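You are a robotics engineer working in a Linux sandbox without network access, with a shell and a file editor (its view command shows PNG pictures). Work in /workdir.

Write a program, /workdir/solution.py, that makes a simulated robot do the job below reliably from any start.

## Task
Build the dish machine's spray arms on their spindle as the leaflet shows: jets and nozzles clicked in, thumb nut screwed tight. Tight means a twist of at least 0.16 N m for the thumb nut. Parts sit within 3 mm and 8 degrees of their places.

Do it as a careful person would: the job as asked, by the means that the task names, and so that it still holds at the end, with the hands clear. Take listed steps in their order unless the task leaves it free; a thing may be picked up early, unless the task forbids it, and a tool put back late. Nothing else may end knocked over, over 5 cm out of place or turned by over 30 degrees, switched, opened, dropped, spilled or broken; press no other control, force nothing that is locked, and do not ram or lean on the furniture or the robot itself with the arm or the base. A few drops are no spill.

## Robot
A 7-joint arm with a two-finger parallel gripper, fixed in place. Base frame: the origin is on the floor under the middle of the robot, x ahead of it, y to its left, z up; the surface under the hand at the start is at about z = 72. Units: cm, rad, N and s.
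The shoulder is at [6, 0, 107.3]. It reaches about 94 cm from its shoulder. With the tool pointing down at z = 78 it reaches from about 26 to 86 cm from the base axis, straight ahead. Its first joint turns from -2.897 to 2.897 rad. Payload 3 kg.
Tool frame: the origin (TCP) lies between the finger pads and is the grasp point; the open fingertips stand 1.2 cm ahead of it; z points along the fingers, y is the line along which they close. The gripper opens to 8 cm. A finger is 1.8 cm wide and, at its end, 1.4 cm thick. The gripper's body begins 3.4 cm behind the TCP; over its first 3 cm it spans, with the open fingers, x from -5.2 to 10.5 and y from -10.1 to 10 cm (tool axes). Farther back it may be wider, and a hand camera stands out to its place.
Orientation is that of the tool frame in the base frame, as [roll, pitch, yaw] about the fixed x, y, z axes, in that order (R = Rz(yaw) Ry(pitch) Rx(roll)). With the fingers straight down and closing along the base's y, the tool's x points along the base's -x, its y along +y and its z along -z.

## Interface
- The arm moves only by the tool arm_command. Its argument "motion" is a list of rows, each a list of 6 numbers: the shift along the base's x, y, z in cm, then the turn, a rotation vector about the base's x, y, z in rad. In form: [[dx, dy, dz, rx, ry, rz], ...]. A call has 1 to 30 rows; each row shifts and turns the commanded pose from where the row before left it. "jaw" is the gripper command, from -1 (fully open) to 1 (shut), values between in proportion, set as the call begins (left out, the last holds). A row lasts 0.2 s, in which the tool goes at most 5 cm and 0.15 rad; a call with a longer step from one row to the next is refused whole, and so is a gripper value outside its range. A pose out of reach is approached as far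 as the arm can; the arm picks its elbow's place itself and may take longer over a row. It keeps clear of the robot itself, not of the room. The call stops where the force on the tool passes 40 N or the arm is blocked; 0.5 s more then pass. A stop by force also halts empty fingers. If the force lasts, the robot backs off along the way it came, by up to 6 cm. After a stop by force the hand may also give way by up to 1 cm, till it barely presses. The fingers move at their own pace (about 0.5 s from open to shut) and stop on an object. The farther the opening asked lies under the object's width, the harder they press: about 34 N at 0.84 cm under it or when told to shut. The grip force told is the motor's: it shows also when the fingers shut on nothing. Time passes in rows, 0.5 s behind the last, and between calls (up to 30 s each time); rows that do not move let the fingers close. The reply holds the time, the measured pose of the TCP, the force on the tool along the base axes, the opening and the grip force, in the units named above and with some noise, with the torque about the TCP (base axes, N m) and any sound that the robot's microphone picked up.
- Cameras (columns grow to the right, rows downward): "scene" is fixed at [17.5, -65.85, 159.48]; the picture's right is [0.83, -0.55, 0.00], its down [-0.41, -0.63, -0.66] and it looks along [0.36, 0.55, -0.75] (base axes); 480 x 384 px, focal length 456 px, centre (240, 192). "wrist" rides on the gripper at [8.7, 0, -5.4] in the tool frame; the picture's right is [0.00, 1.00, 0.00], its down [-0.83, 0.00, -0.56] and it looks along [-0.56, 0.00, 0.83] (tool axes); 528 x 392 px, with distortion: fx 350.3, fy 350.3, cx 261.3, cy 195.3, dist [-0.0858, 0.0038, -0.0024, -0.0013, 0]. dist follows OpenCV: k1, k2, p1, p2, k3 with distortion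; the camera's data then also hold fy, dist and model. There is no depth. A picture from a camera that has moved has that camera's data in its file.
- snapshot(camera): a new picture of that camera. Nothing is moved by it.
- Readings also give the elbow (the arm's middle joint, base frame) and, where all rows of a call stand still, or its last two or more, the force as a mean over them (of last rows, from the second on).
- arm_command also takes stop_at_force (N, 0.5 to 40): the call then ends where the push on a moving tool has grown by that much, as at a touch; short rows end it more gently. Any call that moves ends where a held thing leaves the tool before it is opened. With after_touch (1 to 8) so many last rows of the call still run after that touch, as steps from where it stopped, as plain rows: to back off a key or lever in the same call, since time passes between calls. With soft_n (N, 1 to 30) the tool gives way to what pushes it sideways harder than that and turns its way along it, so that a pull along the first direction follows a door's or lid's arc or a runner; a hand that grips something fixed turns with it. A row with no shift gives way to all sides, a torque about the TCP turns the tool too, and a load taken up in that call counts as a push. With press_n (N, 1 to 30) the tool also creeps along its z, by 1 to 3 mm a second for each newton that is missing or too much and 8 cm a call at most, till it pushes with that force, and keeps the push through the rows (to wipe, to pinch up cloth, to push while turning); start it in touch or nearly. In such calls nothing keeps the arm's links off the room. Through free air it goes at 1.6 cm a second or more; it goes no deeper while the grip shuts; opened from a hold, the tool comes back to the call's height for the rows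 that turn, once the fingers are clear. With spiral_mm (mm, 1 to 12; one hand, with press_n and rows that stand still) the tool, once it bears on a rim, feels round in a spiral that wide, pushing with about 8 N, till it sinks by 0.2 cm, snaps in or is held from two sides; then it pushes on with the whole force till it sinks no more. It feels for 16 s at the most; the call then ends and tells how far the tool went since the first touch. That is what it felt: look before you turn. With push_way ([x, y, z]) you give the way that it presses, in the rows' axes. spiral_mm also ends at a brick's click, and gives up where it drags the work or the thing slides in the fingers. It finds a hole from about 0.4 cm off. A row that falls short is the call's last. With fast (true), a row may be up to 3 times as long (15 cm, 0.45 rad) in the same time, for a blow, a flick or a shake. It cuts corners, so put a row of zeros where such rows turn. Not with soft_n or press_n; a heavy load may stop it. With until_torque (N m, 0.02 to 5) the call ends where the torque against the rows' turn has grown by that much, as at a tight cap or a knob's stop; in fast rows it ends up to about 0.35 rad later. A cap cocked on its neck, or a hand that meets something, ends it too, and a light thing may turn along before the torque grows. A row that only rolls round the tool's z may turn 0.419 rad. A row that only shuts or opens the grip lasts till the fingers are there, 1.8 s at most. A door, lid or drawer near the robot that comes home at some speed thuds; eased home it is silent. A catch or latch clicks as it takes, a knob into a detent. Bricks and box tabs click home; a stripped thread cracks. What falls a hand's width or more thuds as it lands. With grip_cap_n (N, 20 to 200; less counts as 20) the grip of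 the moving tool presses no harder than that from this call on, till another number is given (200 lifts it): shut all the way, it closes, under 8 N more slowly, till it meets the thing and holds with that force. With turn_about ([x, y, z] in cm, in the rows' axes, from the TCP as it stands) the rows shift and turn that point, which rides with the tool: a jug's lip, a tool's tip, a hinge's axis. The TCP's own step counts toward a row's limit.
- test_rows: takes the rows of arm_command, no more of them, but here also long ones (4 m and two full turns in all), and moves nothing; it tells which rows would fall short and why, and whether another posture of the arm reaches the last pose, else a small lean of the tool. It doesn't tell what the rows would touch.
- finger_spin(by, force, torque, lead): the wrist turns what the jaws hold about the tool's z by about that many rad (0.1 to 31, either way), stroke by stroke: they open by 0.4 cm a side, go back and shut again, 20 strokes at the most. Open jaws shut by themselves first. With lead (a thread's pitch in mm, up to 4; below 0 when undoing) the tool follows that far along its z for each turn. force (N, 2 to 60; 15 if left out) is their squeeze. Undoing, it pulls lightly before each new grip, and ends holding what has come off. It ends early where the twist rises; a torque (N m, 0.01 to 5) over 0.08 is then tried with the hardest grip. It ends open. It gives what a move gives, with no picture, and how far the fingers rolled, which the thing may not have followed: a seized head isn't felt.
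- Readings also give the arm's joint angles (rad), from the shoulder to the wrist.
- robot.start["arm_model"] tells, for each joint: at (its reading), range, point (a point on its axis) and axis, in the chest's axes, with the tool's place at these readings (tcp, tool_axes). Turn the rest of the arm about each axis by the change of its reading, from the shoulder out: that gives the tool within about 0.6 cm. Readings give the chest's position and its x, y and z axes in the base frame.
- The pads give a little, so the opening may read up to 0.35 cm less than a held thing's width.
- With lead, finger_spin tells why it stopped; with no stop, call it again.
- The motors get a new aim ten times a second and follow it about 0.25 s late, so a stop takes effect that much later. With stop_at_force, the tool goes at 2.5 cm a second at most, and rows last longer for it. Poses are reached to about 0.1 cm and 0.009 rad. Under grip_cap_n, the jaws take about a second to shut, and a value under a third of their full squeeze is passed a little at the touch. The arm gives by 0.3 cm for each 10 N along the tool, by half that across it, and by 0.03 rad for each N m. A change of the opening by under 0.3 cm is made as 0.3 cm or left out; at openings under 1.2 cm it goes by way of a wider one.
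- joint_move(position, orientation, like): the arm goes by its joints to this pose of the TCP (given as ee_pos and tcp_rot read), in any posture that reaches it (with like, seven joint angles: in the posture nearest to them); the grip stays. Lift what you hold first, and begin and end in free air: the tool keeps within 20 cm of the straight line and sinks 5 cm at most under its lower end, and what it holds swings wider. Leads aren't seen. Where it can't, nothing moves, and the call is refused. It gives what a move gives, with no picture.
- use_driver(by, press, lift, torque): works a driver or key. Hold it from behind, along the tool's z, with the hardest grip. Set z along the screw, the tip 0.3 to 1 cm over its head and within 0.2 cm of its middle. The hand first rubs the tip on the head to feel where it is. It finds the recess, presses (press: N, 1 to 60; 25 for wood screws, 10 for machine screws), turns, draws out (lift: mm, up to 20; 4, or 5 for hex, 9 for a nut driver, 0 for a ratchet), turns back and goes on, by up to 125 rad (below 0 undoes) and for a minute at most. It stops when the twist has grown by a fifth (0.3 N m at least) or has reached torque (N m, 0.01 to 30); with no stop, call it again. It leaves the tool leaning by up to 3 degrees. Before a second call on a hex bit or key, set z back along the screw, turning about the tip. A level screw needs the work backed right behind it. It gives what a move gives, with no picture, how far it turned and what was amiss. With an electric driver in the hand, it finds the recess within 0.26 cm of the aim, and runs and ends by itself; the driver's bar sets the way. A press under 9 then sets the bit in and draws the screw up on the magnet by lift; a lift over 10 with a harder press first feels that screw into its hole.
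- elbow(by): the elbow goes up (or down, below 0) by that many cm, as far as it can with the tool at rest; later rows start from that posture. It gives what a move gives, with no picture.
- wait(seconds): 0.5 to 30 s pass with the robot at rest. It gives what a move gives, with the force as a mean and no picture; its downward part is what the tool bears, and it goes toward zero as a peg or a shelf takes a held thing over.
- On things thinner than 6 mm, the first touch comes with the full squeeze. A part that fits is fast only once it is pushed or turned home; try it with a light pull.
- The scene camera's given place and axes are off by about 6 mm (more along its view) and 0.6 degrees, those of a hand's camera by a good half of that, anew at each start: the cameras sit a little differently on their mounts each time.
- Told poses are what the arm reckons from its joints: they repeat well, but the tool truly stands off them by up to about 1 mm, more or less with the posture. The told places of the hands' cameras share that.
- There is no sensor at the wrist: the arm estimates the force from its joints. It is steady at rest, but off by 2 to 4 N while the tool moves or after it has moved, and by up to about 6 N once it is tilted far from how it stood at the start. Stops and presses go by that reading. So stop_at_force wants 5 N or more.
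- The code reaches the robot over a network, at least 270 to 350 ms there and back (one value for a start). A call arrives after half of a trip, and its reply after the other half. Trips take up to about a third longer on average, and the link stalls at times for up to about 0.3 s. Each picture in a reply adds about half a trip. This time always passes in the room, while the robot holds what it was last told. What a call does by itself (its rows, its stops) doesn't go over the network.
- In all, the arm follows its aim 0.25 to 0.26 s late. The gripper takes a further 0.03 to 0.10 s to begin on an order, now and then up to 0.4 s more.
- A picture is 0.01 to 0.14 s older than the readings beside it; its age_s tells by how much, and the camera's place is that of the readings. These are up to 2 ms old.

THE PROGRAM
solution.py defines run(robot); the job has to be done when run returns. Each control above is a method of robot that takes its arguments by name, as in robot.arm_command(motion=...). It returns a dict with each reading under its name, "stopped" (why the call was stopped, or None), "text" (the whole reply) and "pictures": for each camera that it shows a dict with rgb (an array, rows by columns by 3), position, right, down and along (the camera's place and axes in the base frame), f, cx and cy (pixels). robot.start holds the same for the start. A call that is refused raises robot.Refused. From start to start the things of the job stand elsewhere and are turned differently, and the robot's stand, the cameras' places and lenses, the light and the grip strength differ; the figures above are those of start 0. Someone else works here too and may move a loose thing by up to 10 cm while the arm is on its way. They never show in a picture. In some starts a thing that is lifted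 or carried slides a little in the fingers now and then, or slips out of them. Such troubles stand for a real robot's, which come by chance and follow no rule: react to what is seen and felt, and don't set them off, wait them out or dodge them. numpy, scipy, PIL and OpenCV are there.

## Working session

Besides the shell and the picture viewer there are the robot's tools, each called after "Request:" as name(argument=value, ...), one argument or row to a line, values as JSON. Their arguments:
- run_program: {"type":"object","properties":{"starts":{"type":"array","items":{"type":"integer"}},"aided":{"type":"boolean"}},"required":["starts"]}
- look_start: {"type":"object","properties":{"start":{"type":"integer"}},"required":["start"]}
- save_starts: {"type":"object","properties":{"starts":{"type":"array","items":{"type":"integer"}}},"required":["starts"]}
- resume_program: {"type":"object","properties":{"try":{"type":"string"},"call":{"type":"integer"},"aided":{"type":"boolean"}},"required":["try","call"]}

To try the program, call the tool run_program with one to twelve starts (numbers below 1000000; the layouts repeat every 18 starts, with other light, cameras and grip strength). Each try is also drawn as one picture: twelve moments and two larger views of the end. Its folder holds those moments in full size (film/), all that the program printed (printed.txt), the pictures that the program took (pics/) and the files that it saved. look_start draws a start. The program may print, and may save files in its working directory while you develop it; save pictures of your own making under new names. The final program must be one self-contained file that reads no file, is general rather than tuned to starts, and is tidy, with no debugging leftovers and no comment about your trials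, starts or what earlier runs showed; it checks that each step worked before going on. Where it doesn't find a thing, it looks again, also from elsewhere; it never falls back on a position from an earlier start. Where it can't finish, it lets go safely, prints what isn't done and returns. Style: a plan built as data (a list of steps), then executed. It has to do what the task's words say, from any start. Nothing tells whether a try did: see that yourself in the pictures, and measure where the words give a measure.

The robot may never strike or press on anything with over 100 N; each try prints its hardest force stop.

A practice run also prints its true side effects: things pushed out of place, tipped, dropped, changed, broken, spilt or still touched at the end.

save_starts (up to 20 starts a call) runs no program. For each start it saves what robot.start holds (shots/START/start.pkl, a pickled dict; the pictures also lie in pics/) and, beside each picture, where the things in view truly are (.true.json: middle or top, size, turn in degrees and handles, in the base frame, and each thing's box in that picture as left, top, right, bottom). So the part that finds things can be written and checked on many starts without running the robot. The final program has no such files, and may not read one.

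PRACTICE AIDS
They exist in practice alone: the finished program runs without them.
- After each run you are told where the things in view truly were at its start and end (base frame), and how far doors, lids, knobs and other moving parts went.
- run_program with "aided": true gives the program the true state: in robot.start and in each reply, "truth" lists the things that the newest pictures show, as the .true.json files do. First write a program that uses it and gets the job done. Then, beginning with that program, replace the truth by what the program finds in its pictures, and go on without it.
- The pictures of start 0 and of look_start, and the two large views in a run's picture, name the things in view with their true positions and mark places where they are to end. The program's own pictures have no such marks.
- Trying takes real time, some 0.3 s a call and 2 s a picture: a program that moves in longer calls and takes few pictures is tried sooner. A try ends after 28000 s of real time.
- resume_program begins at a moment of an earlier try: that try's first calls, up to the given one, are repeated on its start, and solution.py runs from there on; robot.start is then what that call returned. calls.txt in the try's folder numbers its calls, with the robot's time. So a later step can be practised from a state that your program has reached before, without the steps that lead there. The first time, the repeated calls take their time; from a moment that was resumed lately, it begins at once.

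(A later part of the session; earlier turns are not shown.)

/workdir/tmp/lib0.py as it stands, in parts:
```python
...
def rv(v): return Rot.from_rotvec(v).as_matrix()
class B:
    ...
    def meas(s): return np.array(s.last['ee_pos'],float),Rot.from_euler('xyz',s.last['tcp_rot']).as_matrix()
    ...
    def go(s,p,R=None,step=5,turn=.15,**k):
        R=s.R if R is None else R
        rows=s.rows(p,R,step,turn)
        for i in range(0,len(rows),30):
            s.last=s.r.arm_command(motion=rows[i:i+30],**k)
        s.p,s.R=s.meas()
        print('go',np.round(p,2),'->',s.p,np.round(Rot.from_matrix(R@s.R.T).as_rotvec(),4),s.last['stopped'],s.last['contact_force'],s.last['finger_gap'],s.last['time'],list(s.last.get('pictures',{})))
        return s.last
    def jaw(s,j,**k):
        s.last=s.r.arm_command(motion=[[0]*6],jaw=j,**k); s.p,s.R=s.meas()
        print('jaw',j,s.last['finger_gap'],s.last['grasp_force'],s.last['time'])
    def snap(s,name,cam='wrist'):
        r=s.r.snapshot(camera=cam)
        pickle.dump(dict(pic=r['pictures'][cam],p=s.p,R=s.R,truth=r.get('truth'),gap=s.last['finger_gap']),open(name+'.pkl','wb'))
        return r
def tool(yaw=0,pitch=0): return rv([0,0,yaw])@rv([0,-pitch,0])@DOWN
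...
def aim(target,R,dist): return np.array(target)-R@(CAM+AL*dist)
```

```bash
cd /workdir; ls runs/002_start0 runs/002_start0/pics; head -60 runs/002_start0/printed.txt; head -8 runs/002_start0/calls.txt; python3 -c "
import pickle,cv2,numpy as np
L=[pickle.load(open(f'runs/002_start0/l{i}.pkl','rb'))['pic']['rgb'][:,:,::-1] for i in range(7)]
cv2.imwrite('tmp/a.png',cv2.resize(L[0],None,fx=2,fy=2,interpolation=cv2.INTER_CUBIC))
cv2.imwrite('tmp/b.png',np.vstack([np.hstack([L[i][::-1,::-1] for i in (1,2,3)]),np.hstack([L[i][::-1,::-1] for i in (6,5,4)])]))
"
```

```text
runs/002_start0:
calls.txt
film
film.png
l0.pkl
l1.pkl
l2.pkl
l3.pkl
l4.pkl
l5.pkl
l6.pkl
p0.pkl
p1.pkl
p2.pkl
p3.pkl
p4.pkl
p5.pkl
p6.pkl
p7.pkl
pics
printed.txt
solution.py

runs/002_start0/pics:
000_scene.json
000_scene.png
000_wrist.json
000_wrist.png
002_wrist.json
002_wrist.png
005_wrist.json
005_wrist.png
007_wrist.json
007_wrist.png
009_wrist.json
009_wrist.png
012_wrist.json
012_wrist.png
014_wrist.json
014_wrist.png
016_wrist.json
016_wrist.png
022_wrist.json
022_wrist.png
027_wrist.json
027_wrist.png
032_wrist.json
032_wrist.png
037_wrist.json
037_wrist.png
042_wrist.json
042_wrist.png
047_wrist.json
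047_wrist.png
052_wrist.json
052_wrist.png
057_wrist.json
057_wrist.png
['Refused', 'start']
go [ 69.84  -4.   105.08] -> [ 69.83  -3.93 105.1 ] [-0.0004 -0.001  -0.0018] None [-1.0, -0.3, -0.4] 7.99 3.2 []
time: 3.2
ee_pos: [69.83, -3.93, 105.1]
tcp_rot: [-3.142, 0.449, -3.14]
contact_force: [-1.0, -0.3, -0.4]
moment: [-0.09, 0.12, 0.08]
finger_gap: 7.99
grasp_force: 0.1
joint angles: [0.297, 0.131, -0.363, 2.126, 0.159, 0.45, -0.182]
elbow: [18.09, 0.61, 137.59]
joints allow a turn about the tool's z of: [2.269, -3.491]
chest position: [0.0, 0.01, 107.28]
chest axes: [[1.0, 0.0, 0.0], [0.0, 1.0, 0.0], [0.0, 0.0, 1.0]]
dict_keys(['stopped', 'text', 'time', 'ee_pos', 'tcp_rot', 'contact_force', 'moment', 'finger_gap', 'grasp_force', 'joint angles', 'elbow', "joints allow a turn about the tool's z of", 'chest position', 'chest axes', 'truth', 'pictures'])
dict_keys(['stopped', 'text', 'taken', 'truth', 'pictures']) taken
go [ 89.28   8.   100.51] -> [ 89.26   7.94 100.54] [-0.0004 -0.001  -0.0018] None [0.1, -0.3, -1.3] 7.99 6.2 []
go [ 89.28  -4.   100.51] -> [ 89.27  -3.99 100.49] [-0.0014 -0.001   0.0049] None [1.6, 2.0, -2.1] 7.99 8.1 []
go [ 89.28 -16.   100.51] -> [ 89.25 -16.07 100.53] [ 0.0014 -0.001   0.0043] None [0.0, 1.2, -1.8] 7.99 10.2 []
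go [ 82.28 -16.    89.51] -> [ 82.27 -15.97  89.6 ] [-0.0005  0.005  -0.0069] None [1.5, 1.7, -2.0] 7.99 12.0 []
go [82.28 -4.   89.51] -> [82.31 -4.04 89.37] [0.0014 0.002  0.0063] None [-0.4, -0.9, -1.0] 7.99 13.8 []
go [82.28  8.   89.51] -> [82.33  7.94 89.56] [ 0.005  -0.003  -0.0012] None [0.0, 0.0, -1.2] 7.99 16.4 []
go [ 60   0 100] -> [ 60.01   0.16 100.04] [-0.0056 -0.     -0.0036] None [0.5, -0.4, 0.2] 7.99 19.8 []
go [60.01  0.16 92.  ] -> [59.99  0.12 91.94] [-0.0036  0.      0.0056] None [-0.2, -1.1, 1.2] 7.99 21.0 []
go [63.18 -7.2  92.  ] -> [63.23 -7.11 92.01] [ 0.0004 -0.003  -0.0036] None [-1.2, 1.6, -0.7] 7.99 22.2 []
go [63.18 -7.2  89.86] -> [63.16 -7.35 89.89] [ 0.0016 -0.002  -0.0016] None [0.1, 1.7, 0.2] 7.99 23.2 []
go [63.16 -7.35 92.  ] -> [63.15 -7.21 92.01] [ 0.0036 -0.      0.0056] None [0.4, 0.7, -0.9] 7.99 24.8 []
go [71.26 16.5  92.  ] -> [71.26 16.3  92.01] [ 0.0004  0.002  -0.0004] None [0.0, 0.6, -0.3] 7.99 27.5 []
go [71.26 16.5  88.52] -> [71.25 16.68 88.5 ] [ 0.0004  0.002  -0.0004] None [-0.8, -1.8, 0.6] 7.99 29.2 []
go [71.25 16.68 92.  ] -> [71.17 16.66 91.97] [ 0.0004  0.002  -0.0004] None [1.3, -0.9, -0.1] 7.99 30.7 []
go [ 71.26 -28.    92.  ] -> [ 71.27 -28.09  92.  ] [-0.0036 -0.     -0.0016] None [0.8, -0.4, 0.4] 7.99 33.6 []
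go [ 71.26 -28.    88.52] -> [ 71.27 -28.01  88.57] [-0.0016  0.001  -0.0016] None [1.5, 0.2, 0.2] 7.99 34.6 []
go [ 71.27 -28.01  92.  ] -> [ 71.29 -27.91  92.01] [ 0.0016 -0.005  -0.0016] None [1.0, -0.1, 0.6] 7.99 36.1 []
go [60.06 -0.4  92.  ] -> [60.11 -0.57 91.96] [ 0.0016 -0.003  -0.0004] None [0.0, 0.6, -0.5] 7.99 39.1 []
go [60.06 -0.4  79.22] -> [60.   -0.26 79.16] [ 0.0006  0.007  -0.0004] None [-0.5, -0.6, 0.2] 7.99 41.2 []
go [60.   -0.26 92.  ] -> [59.98 -0.23 92.03] [ 0.0016  0.     -0.0016] None [0.8, 1.4, -1.6] 7.99 43.1 []
go [ 53.12 -25.4   92.  ] -> [ 53.21 -25.45  91.99] [-0.0016  0.      0.0036] None [1.0, -0.1, -1.1] 7.99 45.1 []
go [ 53.12 -25.4   78.39] -> [ 53.16 -25.3   78.38] [-0.0016 -0.002   0.0036] None [-0.4, 0.5, -0.8] 7.99 46.5 []
go [ 53.16 -25.3   92.  ] -> [ 53.07 -25.33  91.96] [ 0.0004  0.004  -0.0016] None [0.0, 1.0, -0.7] 7.99 48.4 []
go [ 66.66 -40.5   92.  ] -> [ 66.66 -40.49  91.98] [ 0.0016 -0.007  -0.0036] None [0.2, 0.7, 0.5] 7.99 50.4 []
go [ 66.66 -40.5   81.22] -> [ 66.73 -40.47  81.31] [-0.0004  0.003   0.0066] None [-0.8, -0.2, 0.0] 7.99 51.9 []
go [ 66.73 -40.47  92.  ] -> [ 66.69 -40.44  91.93] [-0.0016  0.002  -0.0036] None [1.4, 0.9, -1.6] 7.99 53.7 []
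go [53.72 11.9  92.  ] -> [53.79 11.68 92.08] [-0.0036 -0.002   0.0016] None [0.5, 1.1, -0.4] 7.99 57.5 []
go [53.72 11.9  78.39] -> [53.63 12.03 78.39] [ 0.0016 -0.      0.0004] None [1.0, -0.8, 1.3] 7.99 59.6 []
go [53.63 12.03 92.  ] -> [53.61 12.02 92.06] [0.0016 0.002  0.0004] None [0.6, 1.0, -0.7] 7.99 61.5 []
go [58.3 21.8 92. ] -> [58.31 21.84 91.93] [ 0.0056 -0.002   0.0006] None [-0.9, 1.0, 0.1] 7.99 62.9 []
go [58.3 21.8 85.2] -> [58.32 21.82 85.21] [-0.0056  0.002   0.0004] None [-1.1, 0.3, 1.1] 7.99 64.0 []
go [58.32 21.82 92.  ] -> [58.25 21.74 92.  ] [-0.0016 -0.     -0.0016] None [-0.2, 1.5, -0.2] 7.99 65.7 []
1 3.2 s arm_command
2 3.5 s snapshot
3 6.2 s arm_command
4 6.5 s snapshot
5 8.1 s arm_command
6 8.4 s snapshot
7 10.2 s arm_command
8 10.5 s snapshot
```

View /workdir/tmp/b.png

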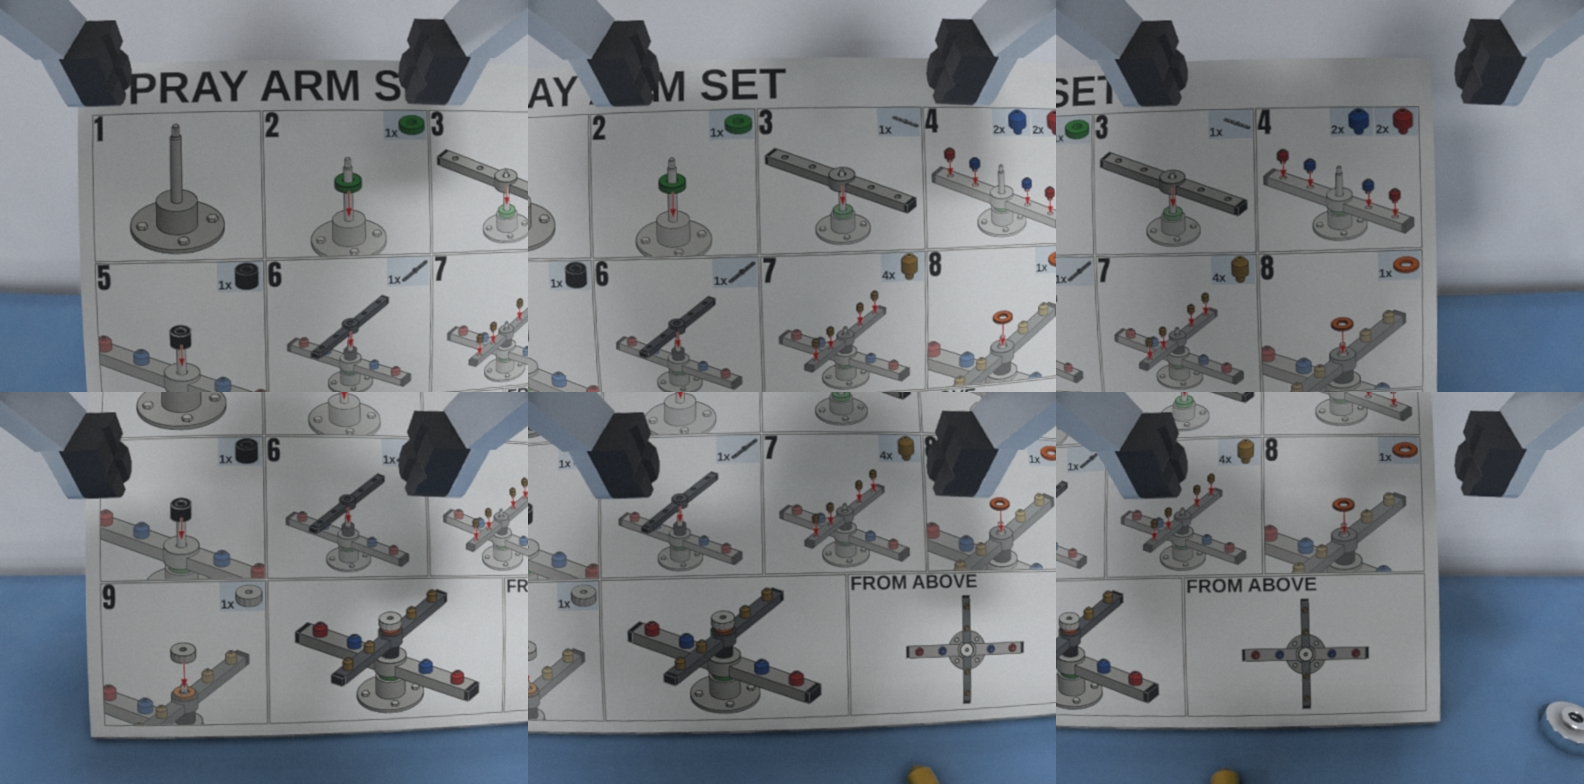

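```bash
cd /workdir && python3 -c "
import pickle,cv2,numpy as np
L=[pickle.load(open(f'runs/002_start0/p{i}.pkl','rb'))['pic']['rgb'][::-1,::-1,::-1] for i in range(8)]
L.append(L[0]*0)
cv2.imwrite('tmp/b.png',np.vstack([np.hstack(L[j*3:j*3+3]) for j in range(3)]))
L=[pickle.load(open(f'runs/002_start0/l{i}.pkl','rb'))['pic']['rgb'][::-1,::-1,::-1] for i in range(7)]
cv2.imwrite('tmp/a.png',cv2.resize(L[5][170:340,60:460],None,fx=4,fy=4,interpolation=cv2.INTER_CUBIC))
"
```

```text
(no output)
```

View /workdir/tmp/b.png

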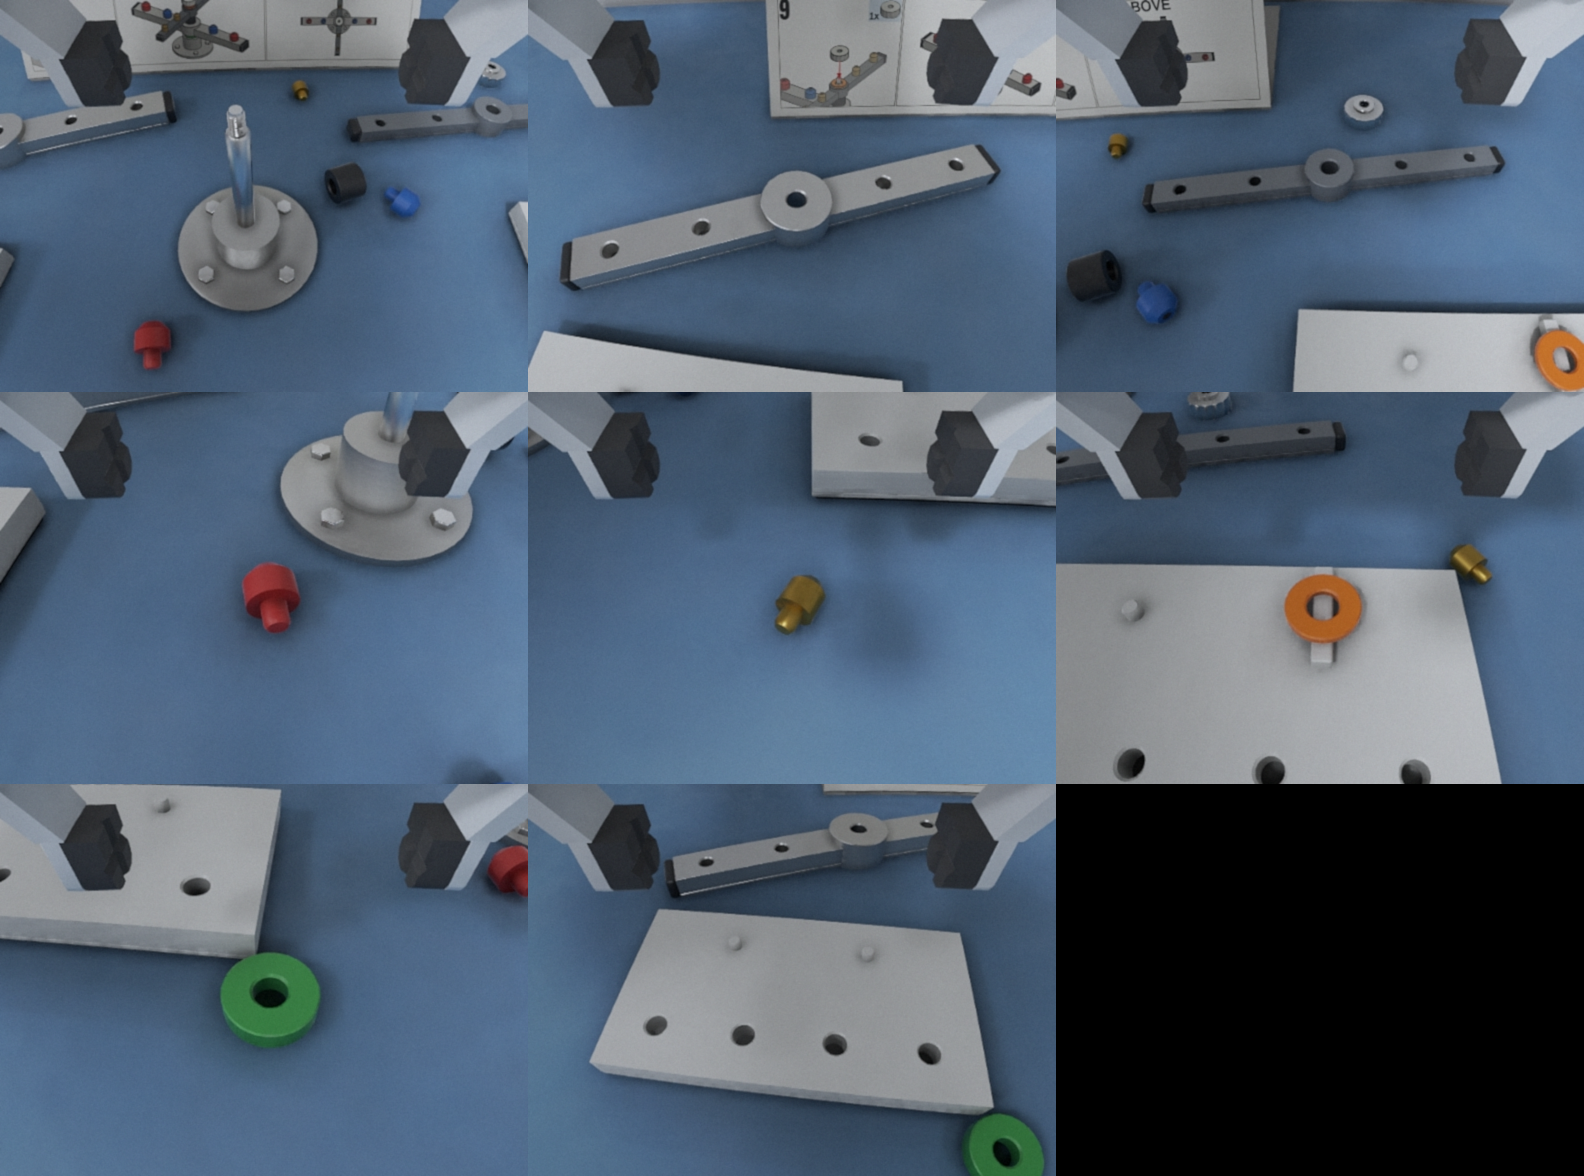

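View /workdir/tmp/a.png

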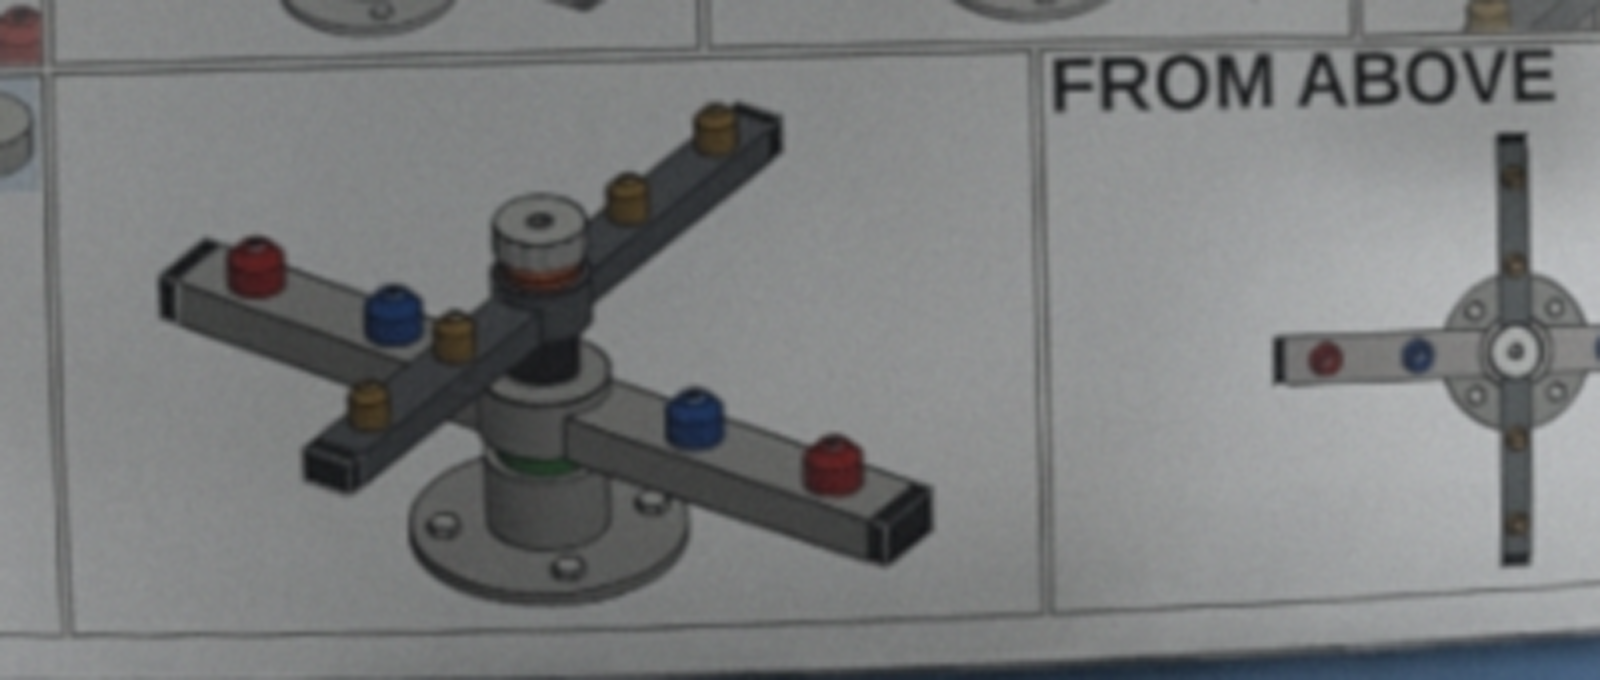

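View /workdir/runs/002_start0/film.png

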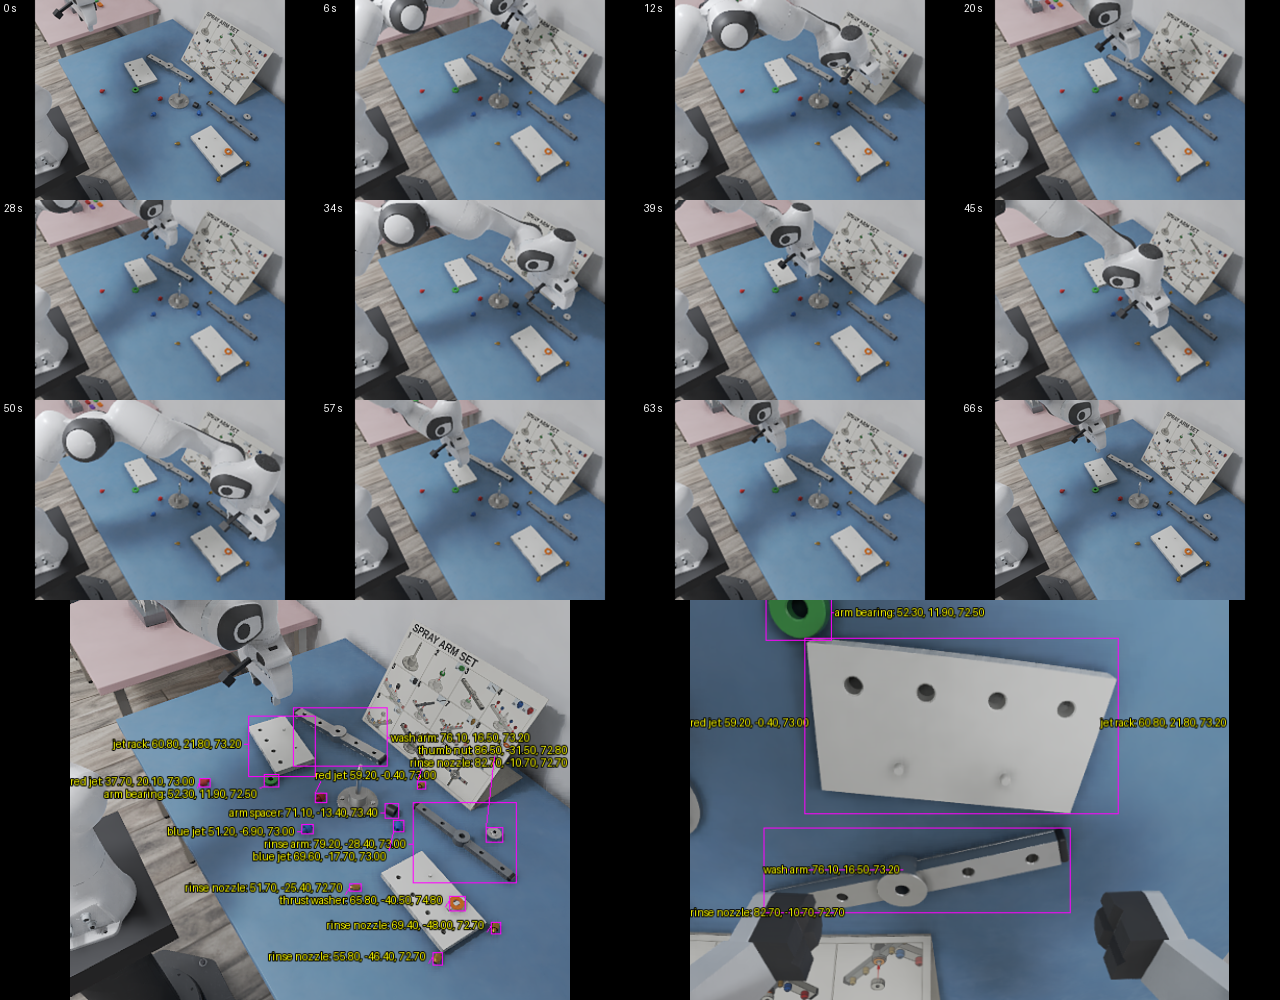

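```bash
cd /workdir
python3 - <<'E'
import pickle,numpy as np
from scipy.spatial.transform import Rotation as Rot
for i in range(18):
    s=pickle.load(open(f'shots/{i}/start.pkl','rb')); p=s['pictures']['wrist']
    R=Rot.from_euler('xyz',s['tcp_rot']).as_matrix()
    print(i,np.round(R.T@(p['position']-s['ee_pos']),2),np.round(R.T@p['along'],3),p['cx'],p['cy'],p['dist'],np.round(s['joint angles'],2))
E
cat tmp/lib0.py > solution.py; cat >> solution.py <<'E'
def run(robot):
    b=B(robot)
    sc=robot.start['pictures']['scene']
    P=sc['position']+52*sc['along']+8*sc['down']
    def jm(p,R):
        try:
            b.last=robot.joint_move(position=[float(x) for x in p],orientation=[float(x) for x in Rot.from_matrix(R).as_euler('xyz')])
            b.p,b.R=b.meas(); print(b.last['text']); return True
        except robot.Refused as e: print('refused',e); return False
    b.go([45,-30,112],tool())
    z=sc['down']
    for k,a in enumerate([0,np.pi/4,np.pi/2,3*np.pi/4,np.pi,-np.pi/2]):
        y=rv(z*a)@sc['along']; R=np.c_[np.cross(y,z),y,z]
        U,_,V=np.linalg.svd(R); R=U@V
        if jm(P,R): b.snap('h%d'%k,'scene')
    jm([45,-20,105],tool())
    for j in (-1,-.5,0,.5,.75,1):
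        b.jaw(j); b.snap('f%d'%int(j*100+100))
    b.jaw(-1)
    k=0
    for t,d,views in [([66.8,-7.2,79],22,[(0,0),(0,.6),(-.9,.5),(.9,.5),(0,-.4),(-1.5,0),(1.5,0)]),
                    ([51.2,-6.9,73],13,[(0,0),(1.57,0),(-1.57,0),(1.57,.3),(0,-.35)]),
                    ([51.7,-25.4,73],13,[(0,0),(1.05,0),(-2.0,0),(1.05,.3),(1.05,-.35)]),
                    ([86.5,-31.5,73],15,[(-.4,0.2),(-1.2,0.2),(-.4,.5)]),
                    ([79.2,-28.4,73],22,[(0,0),(0,-.3),(-1.2,0)]),
                    ([76.1,16.5,73],24,[(0.2,0),(0.2,-.3),(1.2,0)]),
                    ([52.3,11.9,73],14,[(0.2,0),(0.2,-.3),(1.2,0.3)]),]:
        for yaw,pit in views:
            R=tool(yaw,pit); p=aim(t,R,d)
            b.go([b.p[0],b.p[1],max(92,b.p[2])]);b.go([p[0],p[1],max(92,p[2])],R);b.go(p,R); b.snap('p%d'%k); k+=1
    b.go([b.p[0],b.p[1],92],R)
E
```

```text
0 [ 8.7  -0.02 -5.33] [-0.561  0.     0.828] 261.3 195.3 [-0.0858  0.0038 -0.0024 -0.0013  0.    ] [ 0.62 -0.42  0.01  2.46  0.    1.1   0.62]
1 [ 8.63 -0.01 -5.33] [-0.562  0.     0.827] 261.3 195.3 [-0.0858  0.0038 -0.0024 -0.0013  0.    ] [-0.27 -0.77 -0.26  2.59 -0.18  1.31 -0.4 ]
2 [ 8.69  0.03 -5.31] [-0.563 -0.001  0.827] 261.3 195.3 [-0.0858  0.0038 -0.0024 -0.0013  0.    ] [ 1.08 -0.56 -0.29  2.5  -0.16  1.19  0.9 ]
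3 [ 8.67 -0.02 -5.3 ] [-0.561 -0.002  0.828] 261.3 195.3 [-0.0858  0.0038 -0.0024 -0.0013  0.    ] [-0.54 -0.58 -0.13  2.53 -0.07  1.19 -0.61]
4 [ 8.68 -0.06 -5.33] [-0.562 -0.001  0.827] 261.3 195.3 [-0.0858  0.0038 -0.0024 -0.0013  0.    ] [ 0.27 -0.66  0.02  2.57  0.01  1.23  0.29]
5 [ 8.71  0.   -5.31] [-0.563  0.002  0.827] 261.3 195.3 [-0.0858  0.0038 -0.0024 -0.0013  0.    ] [ 0.55 -0.46 -0.    2.58 -0.    1.03  0.55]
6 [ 8.63 -0.03 -5.33] [-0.563  0.001  0.826] 261.3 195.3 [-0.0858  0.0038 -0.0024 -0.0013  0.    ] [ 1.27 -0.14  0.    2.08  0.    1.2   1.27]
7 [ 8.62  0.01 -5.34] [-0.562 -0.001  0.827] 261.3 195.3 [-0.0858  0.0038 -0.0024 -0.0013  0.    ] [-1.82 -0.02 -0.02  2.12 -0.    1.04 -1.84]
8 [ 8.65  0.03 -5.31] [-0.561 -0.001  0.828] 261.3 195.3 [-0.0858  0.0038 -0.0024 -0.0013  0.    ] [ 0.81 -0.39  0.02  2.42  0.01  1.11  0.82]
9 [ 8.65  0.03 -5.31] [-0.563  0.001  0.826] 261.3 195.3 [-0.0858  0.0038 -0.0024 -0.0013  0.    ] [ 0.87 -0.05  0.01  2.21  0.    0.98  0.88]
10 [ 8.7   0.02 -5.32] [-0.561 -0.     0.828] 261.3 195.3 [-0.0858  0.0038 -0.0024 -0.0013  0.    ] [ 0.71 -0.18  0.01  2.11  0.    1.22  0.72]
11 [ 8.7   0.   -5.31] [-0.562 -0.002  0.827] 261.3 195.3 [-0.0858  0.0038 -0.0024 -0.0013  0.    ] [-0.44 -0.67 -0.03  2.58 -0.02  1.23 -0.45]
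12 [ 8.63  0.02 -5.32] [-0.562 -0.001  0.827] 261.3 195.3 [-0.0858  0.0038 -0.0024 -0.0013  0.    ] [ 0.72 -0.3   0.    2.46  0.    0.98  0.72]
13 [ 8.65  0.01 -5.31] [-0.563  0.     0.827] 261.3 195.3 [-0.0858  0.0038 -0.0024 -0.0013  0.    ] [ 1.13 -0.29  0.01  2.42  0.    1.01  1.13]
14 [ 8.64  0.01 -5.28] [-0.564  0.001  0.826] 261.3 195.3 [-0.0858  0.0038 -0.0024 -0.0013  0.    ] [ 0.03 -0.46  0.01  2.55  0.    1.05  0.04]
15 [ 8.65 -0.01 -5.3 ] [-0.562 -0.001  0.827] 261.3 195.3 [-0.0858  0.0038 -0.0024 -0.0013  0.    ] [ 0.11 -0.51 -0.84  2.43 -0.42  1.11 -0.46]
16 [ 8.64  0.03 -5.32] [-0.563 -0.     0.826] 261.3 195.3 [-0.0858  0.0038 -0.0024 -0.0013  0.    ] [ 0.22 -0.44 -0.76  2.28 -0.32  1.21 -0.37]
17 [ 8.66 -0.01 -5.33] [-0.561  0.001  0.828] 261.3 195.3 [-0.0858  0.0038 -0.0024 -0.0013  0.    ] [-0.05 -0.2  -0.04  2.17 -0.01  1.16 -0.08]
```

Request:
save_starts(
  starts=[18,19,36,1000,54321],
)

```text
shots/18: start.pkl, pics/000_scene.true.json, pics/000_wrist.true.json
shots/19: start.pkl, pics/000_scene.true.json, pics/000_wrist.true.json
shots/36: start.pkl, pics/000_scene.true.json, pics/000_wrist.true.json
shots/1000: start.pkl, pics/000_scene.true.json, pics/000_wrist.true.json
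shots/54321: start.pkl, pics/000_scene.true.json, pics/000_wrist.true.json
```

```bash
cd /workdir && python3 - <<'E'
import pickle,json,numpy as np
for i in (0,18,36,1,19,1000%18,1000,54321%18,54321):
    s=pickle.load(open(f'shots/{i}/start.pkl','rb'))
    T=json.load(open(f'shots/{i}/pics/000_scene.true.json'))['things']
    print(i,s['ee_pos'],s['pictures']['scene']['position'],s['pictures']['scene']['f'],s['pictures']['wrist']['f'],[(t['centre'],t['tilt']) for t in T if t['name'] in('thumb nut','arm spacer','red jet')])
E
```

```text
0 [39.57, 24.27, 108.62] [ 17.5  -65.85 159.48] 456.3 350.3 [([71.1, -13.4, 73.4], 90), ([59.2, -0.4, 73.0], 90), ([37.7, 20.1, 73.0], 90), ([86.5, -31.5, 72.8], 180)]
18 [45.9, -15.74, 104.28] [ 19.28 -63.51 162.47] 460.2 350.3 [([71.1, -13.4, 73.4], 90), ([59.2, -0.4, 73.0], 90), ([37.7, 20.1, 73.0], 90), ([86.5, -31.5, 72.8], 180)]
36 [54.18, -4.88, 112.29] [  9.9   47.02 155.76] 479.1 350.3 [([71.1, -13.4, 73.4], 90), ([59.2, -0.4, 73.0], 90), ([37.7, 20.1, 73.0], 90), ([86.5, -31.5, 72.8], 180)]
1 [33.37, -18.07, 112.79] [ 63.45  22.89 153.07] 483.3 350.3 [([34.9, -40.8, 73.1], 0), ([61.9, -30.4, 73.0], 90), ([43.3, -50.0, 73.0], 58), ([34.6, -51.2, 72.9], 6)]
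19 [40.47, -10.08, 109.96] [-29.7  -58.72 168.67] 487.2 350.3 [([34.9, -40.8, 73.1], 0), ([61.8, -30.4, 73.0], 90), ([43.3, -50.0, 73.0], 58), ([34.6, -51.2, 72.9], 6)]
10 [43.73, 32.87, 113.58] [ 75.17 -21.78 160.5 ] 389.2 350.3 [([23.1, 56.3, 73.1], 0), ([40.5, 40.1, 73.0], 90), ([55.9, 55.7, 73.0], 90), ([73.7, 31.2, 73.4], 43)]
1000 [40.77, 11.27, 104.39] [ 63.12 -18.72 166.06] 399.8 350.3 [([23.1, 56.3, 73.1], 0), ([40.5, 40.1, 73.0], 90), ([55.9, 55.7, 73.0], 90), ([73.7, 31.2, 73.4], 43)]
15 [36.17, -31.06, 106.51] [ 14.66  49.   164.51] 521.1 350.3 [([80.5, 26.0, 73.1], 0), ([58.2, 33.3, 73.0], 90), ([61.5, 1.9, 73.0], 90), ([73.9, -39.3, 72.8], 0)]
54321 [40.13, 8.58, 112.82] [ 10.37 -57.75 160.52] 507.1 350.3 [([80.5, 26.0, 73.1], 0), ([58.2, 33.3, 73.0], 90), ([61.5, 1.9, 73.0], 90), ([73.9, -39.3, 72.8], 0)]
```

Request:
run_program(
  starts=[0],
  aided=true,
)

```text
start 0: the program ran to its end; ended at 206 s after 144 calls; force stops 0; side effects: none; picture: runs/004_start0/film.png
truly, at the start (base frame, cm): arm bearing middle [52.3, 11.9, 72.5], turned 104.0 degrees; wash arm middle [76.1, 16.5, 73.2], turned -74.0 degrees; arm spacer middle [71.1, -13.4, 73.4], turned 20.0 degrees; rinse arm middle [79.2, -28.4, 73.0], turned -82.0 degrees; thrust washer middle [65.8, -40.5, 74.8], turned -92.0 degrees; red jet middle [59.2, -0.4, 73.0], turned 99.0 degrees; blue jet middle [69.6, -17.7, 73.0], turned -134.0 degrees; blue jet middle [51.2, -6.9, 73.0], turned 3.0 degrees; red jet middle [37.7, 20.1, 73.0], turned 179.0 degrees; rinse nozzle middle [82.7, -10.7, 72.7], turned -169.0 degrees; rinse nozzle middle [51.7, -25.4, 72.7], turned 150.0 degrees; rinse nozzle middle [55.8, -46.4, 72.7], turned 25.0 degrees; rinse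 nozzle middle [69.4, -48.0, 72.7], turned 120.0 degrees; thumb nut middle [86.5, -31.5, 72.8], turned -93.0 degrees; jet rack middle [60.8, 21.8, 73.2], turned -97.0 degrees
truly, at the end (base frame, cm): arm bearing middle [52.3, 11.9, 72.5], turned 104.0 degrees; wash arm middle [76.1, 16.5, 73.2], turned -74.0 degrees; arm spacer middle [71.1, -13.4, 73.4], turned 20.0 degrees; rinse arm middle [79.2, -28.4, 73.0], turned -82.0 degrees; thrust washer middle [65.8, -40.5, 74.8], turned -92.0 degrees; red jet middle [59.2, -0.4, 73.0], turned 99.0 degrees; blue jet middle [69.6, -17.7, 73.0], turned -134.0 degrees; blue jet middle [51.2, -6.9, 73.0], turned 3.0 degrees; red jet middle [37.7, 20.1, 73.0], turned 179.0 degrees; rinse nozzle middle [82.7, -10.7, 72.7], turned -169.0 degrees; rinse nozzle middle [51.7, -25.4, 72.7], turned 150.0 degrees; rinse nozzle middle [55.8, -46.4, 72.7], turned 25.0 degrees; rinse nozzle middle [69.4, -48.0, 72.7], turned 120.0 degrees; thumb nut middle [86.5, -31.5, 72.8], turned -93.0 degrees; jet rack middle [60.8, 21.8, 73.2], turned -97.0 degrees
.138  -0.0057] None [0.0, 0.8, 0.3] 7.99 167.4 []
go [ 79.54 -28.4   86.36] -> [ 77.7  -28.32  91.94] [ 0.0002  0.136  -0.0057] None [-0.2, 0.6, 0.6] 7.99 168.6 []
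go [ 77.7  -28.32  92.  ] -> [ 77.71 -28.29  92.02] [0. 0. 0.] None [0.0, 1.2, 0.3] 7.99 170.0 []
go [ 77.89 -25.03  92.  ] -> [ 77.87 -25.04  91.94] [0.0013 0.0022 0.0026] None [-0.5, -0.8, -0.4] 7.99 172.6 []
go [ 77.89 -25.03  85.86] -> [ 77.89 -25.    85.95] [-0.0001  0.0004 -0.0024] None [0.0, -0.2, 0.8] 7.99 173.8 []
go [ 77.89 -25.    92.  ] -> [ 77.88 -25.04  92.02] [0. 0. 0.] None [0.2, -0.1, -0.7] 7.99 175.4 []
go [71.45 15.56 92.  ] -> [71.47 15.76 91.98] [-0.0004 -0.0001 -0.0056] None [-1.2, -0.7, 1.7] 7.99 178.3 []
go [71.45 15.56 87.52] -> [71.46 15.47 87.52] [-0.0006  0.0009  0.0064] None [0.3, 0.4, -0.3] 7.99 179.4 []
go [71.46 15.47 92.  ] -> [71.5  15.35 92.01] [-0.0004  0.002  -0.    ] None [1.0, -0.3, 1.1] 7.99 180.9 []
go [75.87 16.45 92.  ] -> [75.88 16.56 91.99] [-0.0035 -0.0048  0.0028] None [-0.4, 0.0, 0.8] 7.99 182.5 []
go [75.87 16.45 88.27] -> [75.86 16.37 88.31] [ 0.0056  0.0042 -0.0065] None [1.1, 0.3, 0.8] 7.99 183.7 []
go [75.86 16.37 92.  ] -> [75.85 16.37 91.99] [0. 0. 0.] None [1.0, 1.3, 0.2] 7.99 185.2 []
go [74.38 12.08 92.  ] -> [74.38 12.25 91.98] [ 0.0071 -0.001  -0.0056] None [0.0, -0.4, 1.8] 7.99 187.4 []
go [74.38 12.08 87.52] -> [74.38 11.95 87.53] [-0.0058 -0.0037  0.0084] None [0.6, 2.1, 1.6] 7.99 188.3 []
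go [74.38 11.95 92.  ] -> [74.33 11.93 92.01] [0. 0. 0.] None [0.4, 0.6, -0.3] 7.99 189.8 []
go [53.14 12.07 92.  ] -> [53.11 12.09 91.96] [-0.0008  0.0019 -0.0006] None [0.1, 1.0, -0.4] 7.99 192.0 []
go [53.14 12.07 79.22] -> [53.21 12.04 79.21] [ 0.0026 -0.0046 -0.0006] None [-1.2, -0.5, 0.2] 7.99 193.4 []
go [53.21 12.04 92.  ] -> [53.13 12.08 92.06] [-0.0006  0.0029 -0.    ] None [0.6, 1.5, -0.2] 7.99 195.2 []
go [54.91 12.43 92.  ] -> [54.91 12.42 91.97] [-0.0034 -0.0007 -0.0015] None [-0.6, 0.1, 1.1] 7.99 196.6 []
go [54.91 12.43 78.69] -> [54.95 12.43 78.59] [ 0.0052  0.0011 -0.0002] None [0.4, 0.6, 0.3] 7.99 198.0 []
go [54.95 12.43 92.  ] -> [54.96 12.36 92.1 ] [-0.001   0.0049  0.    ] None [1.1, 1.5, -0.1] 7.99 199.8 []
go [51.93 10.95 92.  ] -> [51.94 11.   92.  ] [ 0.0046 -0.0075 -0.0022] None [-0.3, 0.1, 1.5] 7.99 202.4 []
go [51.93 10.95 79.2 ] -> [51.94 10.92 79.16] [ 0.0019  0.005  -0.0009] None [0.8, 0.6, 1.1] 7.99 203.8 []
go [51.94 10.92 92.  ] -> [51.84 10.93 92.05] [-0.0031 -0.0025  0.0013] None [0.1, 0.3, -1.4] 7.99 205.7 []
```

```bash
cd /workdir && cat > tmp/sheet.py <<'E'
import pickle,cv2,numpy as np,sys
def sheet(ims,cols,out,labels=None):
    h=max(i.shape[0] for i in ims); w=max(i.shape[1] for i in ims)
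    rows=(len(ims)+cols-1)//cols
    S=np.zeros((rows*h,cols*w,3),np.uint8)
    for k,i in enumerate(ims):
        y,x=k//cols*h,k%cols*w
        S[y:y+i.shape[0],x:x+i.shape[1]]=i
        if labels: cv2.putText(S,str(labels[k]),(x+3,y+14),0,.5,(0,255,255),1)
    cv2.imwrite(out,S)
E
ls runs/004_start0/*.pkl | xargs -n1 basename | tr '\n' ' '; grep -E "refused|jaw|joint angles" runs/004_start0/printed.txt; python3 -c "
import sys; sys.path.insert(0,'tmp')
from sheet import *
import glob
F=sorted(glob.glob('runs/004_start0/h*.pkl'))
sheet([pickle.load(open(f,'rb'))['pic']['rgb'][:,:,::-1] for f in F],3,'tmp/a.png',[f[-6:-4] for f in F])
"
```

```text
f0.pkl f100.pkl f150.pkl f175.pkl f200.pkl f50.pkl h0.pkl h1.pkl h2.pkl h3.pkl h4.pkl h5.pkl p0.pkl p1.pkl p10.pkl p11.pkl p12.pkl p13.pkl p14.pkl p15.pkl p16.pkl p17.pkl p18.pkl p19.pkl p2.pkl p20.pkl p21.pkl p22.pkl p23.pkl p24.pkl p25.pkl p26.pkl p27.pkl p28.pkl p3.pkl p4.pkl p5.pkl p6.pkl p7.pkl p8.pkl p9.pkl joint angles: [-0.403, -0.276, -0.312, 2.283, -1.016, 1.225, 0.302]
joint angles: [-1.054, -0.274, 0.276, 2.299, -0.881, 1.1, 1.007]
joint angles: [-2.005, -0.656, 1.073, 2.354, -0.305, 0.82, 1.391]
joint angles: [-2.327, -1.258, 1.23, 2.335, 0.564, 0.901, 1.552]
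joint angles: [-0.599, -0.26, -0.136, 2.285, -0.976, 1.187, -2.864]
joint angles: [-1.623, -0.393, 0.771, 2.323, -0.679, 0.96, -1.485]
joint angles: [-0.984, -0.346, 0.487, 2.456, 0.192, 1.0, -0.628]
jaw -1 7.99 0.1 27.6
jaw -0.5 6.01 0.1 29.2
jaw 0 3.99 0.1 30.9
jaw 0.5 2.01 0.0 32.5
jaw 0.75 0.99 0.1 34.1
jaw 1 0.0 26.5 35.6
jaw -1 7.99 0.2 37.4
```

View /workdir/tmp/a.png

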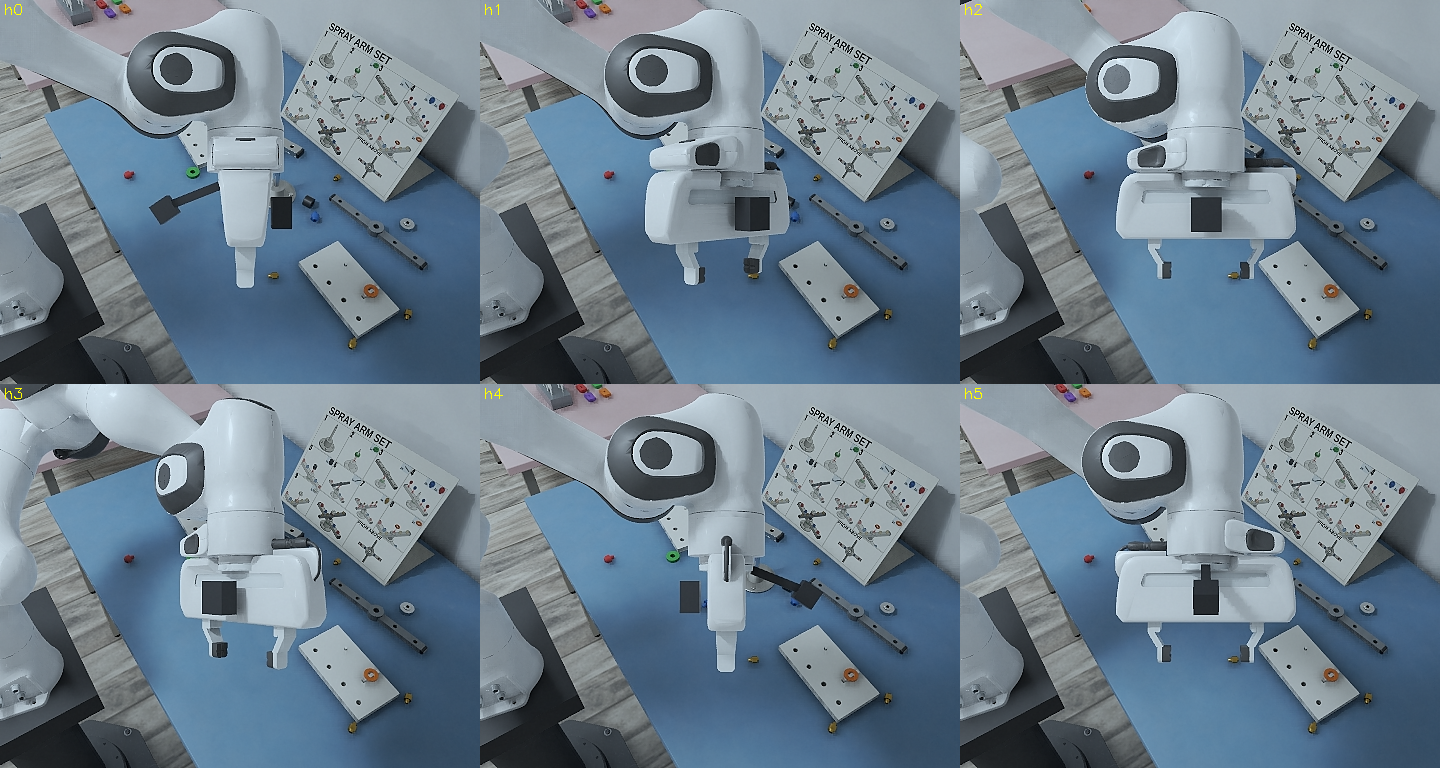

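```bash
cd /workdir && cat > tmp/hg.py <<'E'
import sys; sys.path.insert(0,'tmp')
from sheet import *
out=[]
for n,ax in (('h0',0),('h2',1)):
    d=pickle.load(open(f'runs/004_start0/{n}.pkl','rb')); p=d['pic']
    S=24
    a=np.arange(-16,16,1/S); z=np.arange(-32,3,1/S)
    A,Z=np.meshgrid(a,z); P=np.zeros(A.shape+(3,)); P[...,ax]=A; P[...,2]=Z
    W=P@d['R'].T+d['p']-p['position']
    u=W@p['right']/(W@p['along'])*p['f']+p['cx']-.5; v=W@p['down']/(W@p['along'])*p['f']+p['cy']-.5
    im=cv2.remap(p['rgb'][:,:,::-1].copy(),u.astype('f4'),v.astype('f4'),cv2.INTER_CUBIC)
    o=im.copy()
    for x in range(-16,16,2): cv2.line(o,((x+16)*S,0),((x+16)*S,2000),(0,255,255),1); cv2.putText(im,str(x),((x+16)*S,12),0,.4,(0,0,255))
    for y in range(-32,3,2): cv2.line(o,(0,(y+32)*S),(2000,(y+32)*S),(0,255,255),1); cv2.putText(im,str(y),(0,(y+32)*S),0,.4,(0,0,255))
    out.append(cv2.addWeighted(im,.7,o,.3,0))
sheet(out,2,'tmp/a.png')
E
python3 tmp/hg.py; python3 -c "
import sys; sys.path.insert(0,'tmp')
from sheet import *
F=['f0','f50','f100','f150','f175','f200']
sheet([cv2.resize(pickle.load(open(f'runs/004_start0/{f}.pkl','rb'))['pic']['rgb'][262:,:,::-1],None,fx=1.5,fy=1.5,interpolation=cv2.INTER_CUBIC) for f in F],2,'tmp/b.png',F)
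"
```

```text
(no output)
```

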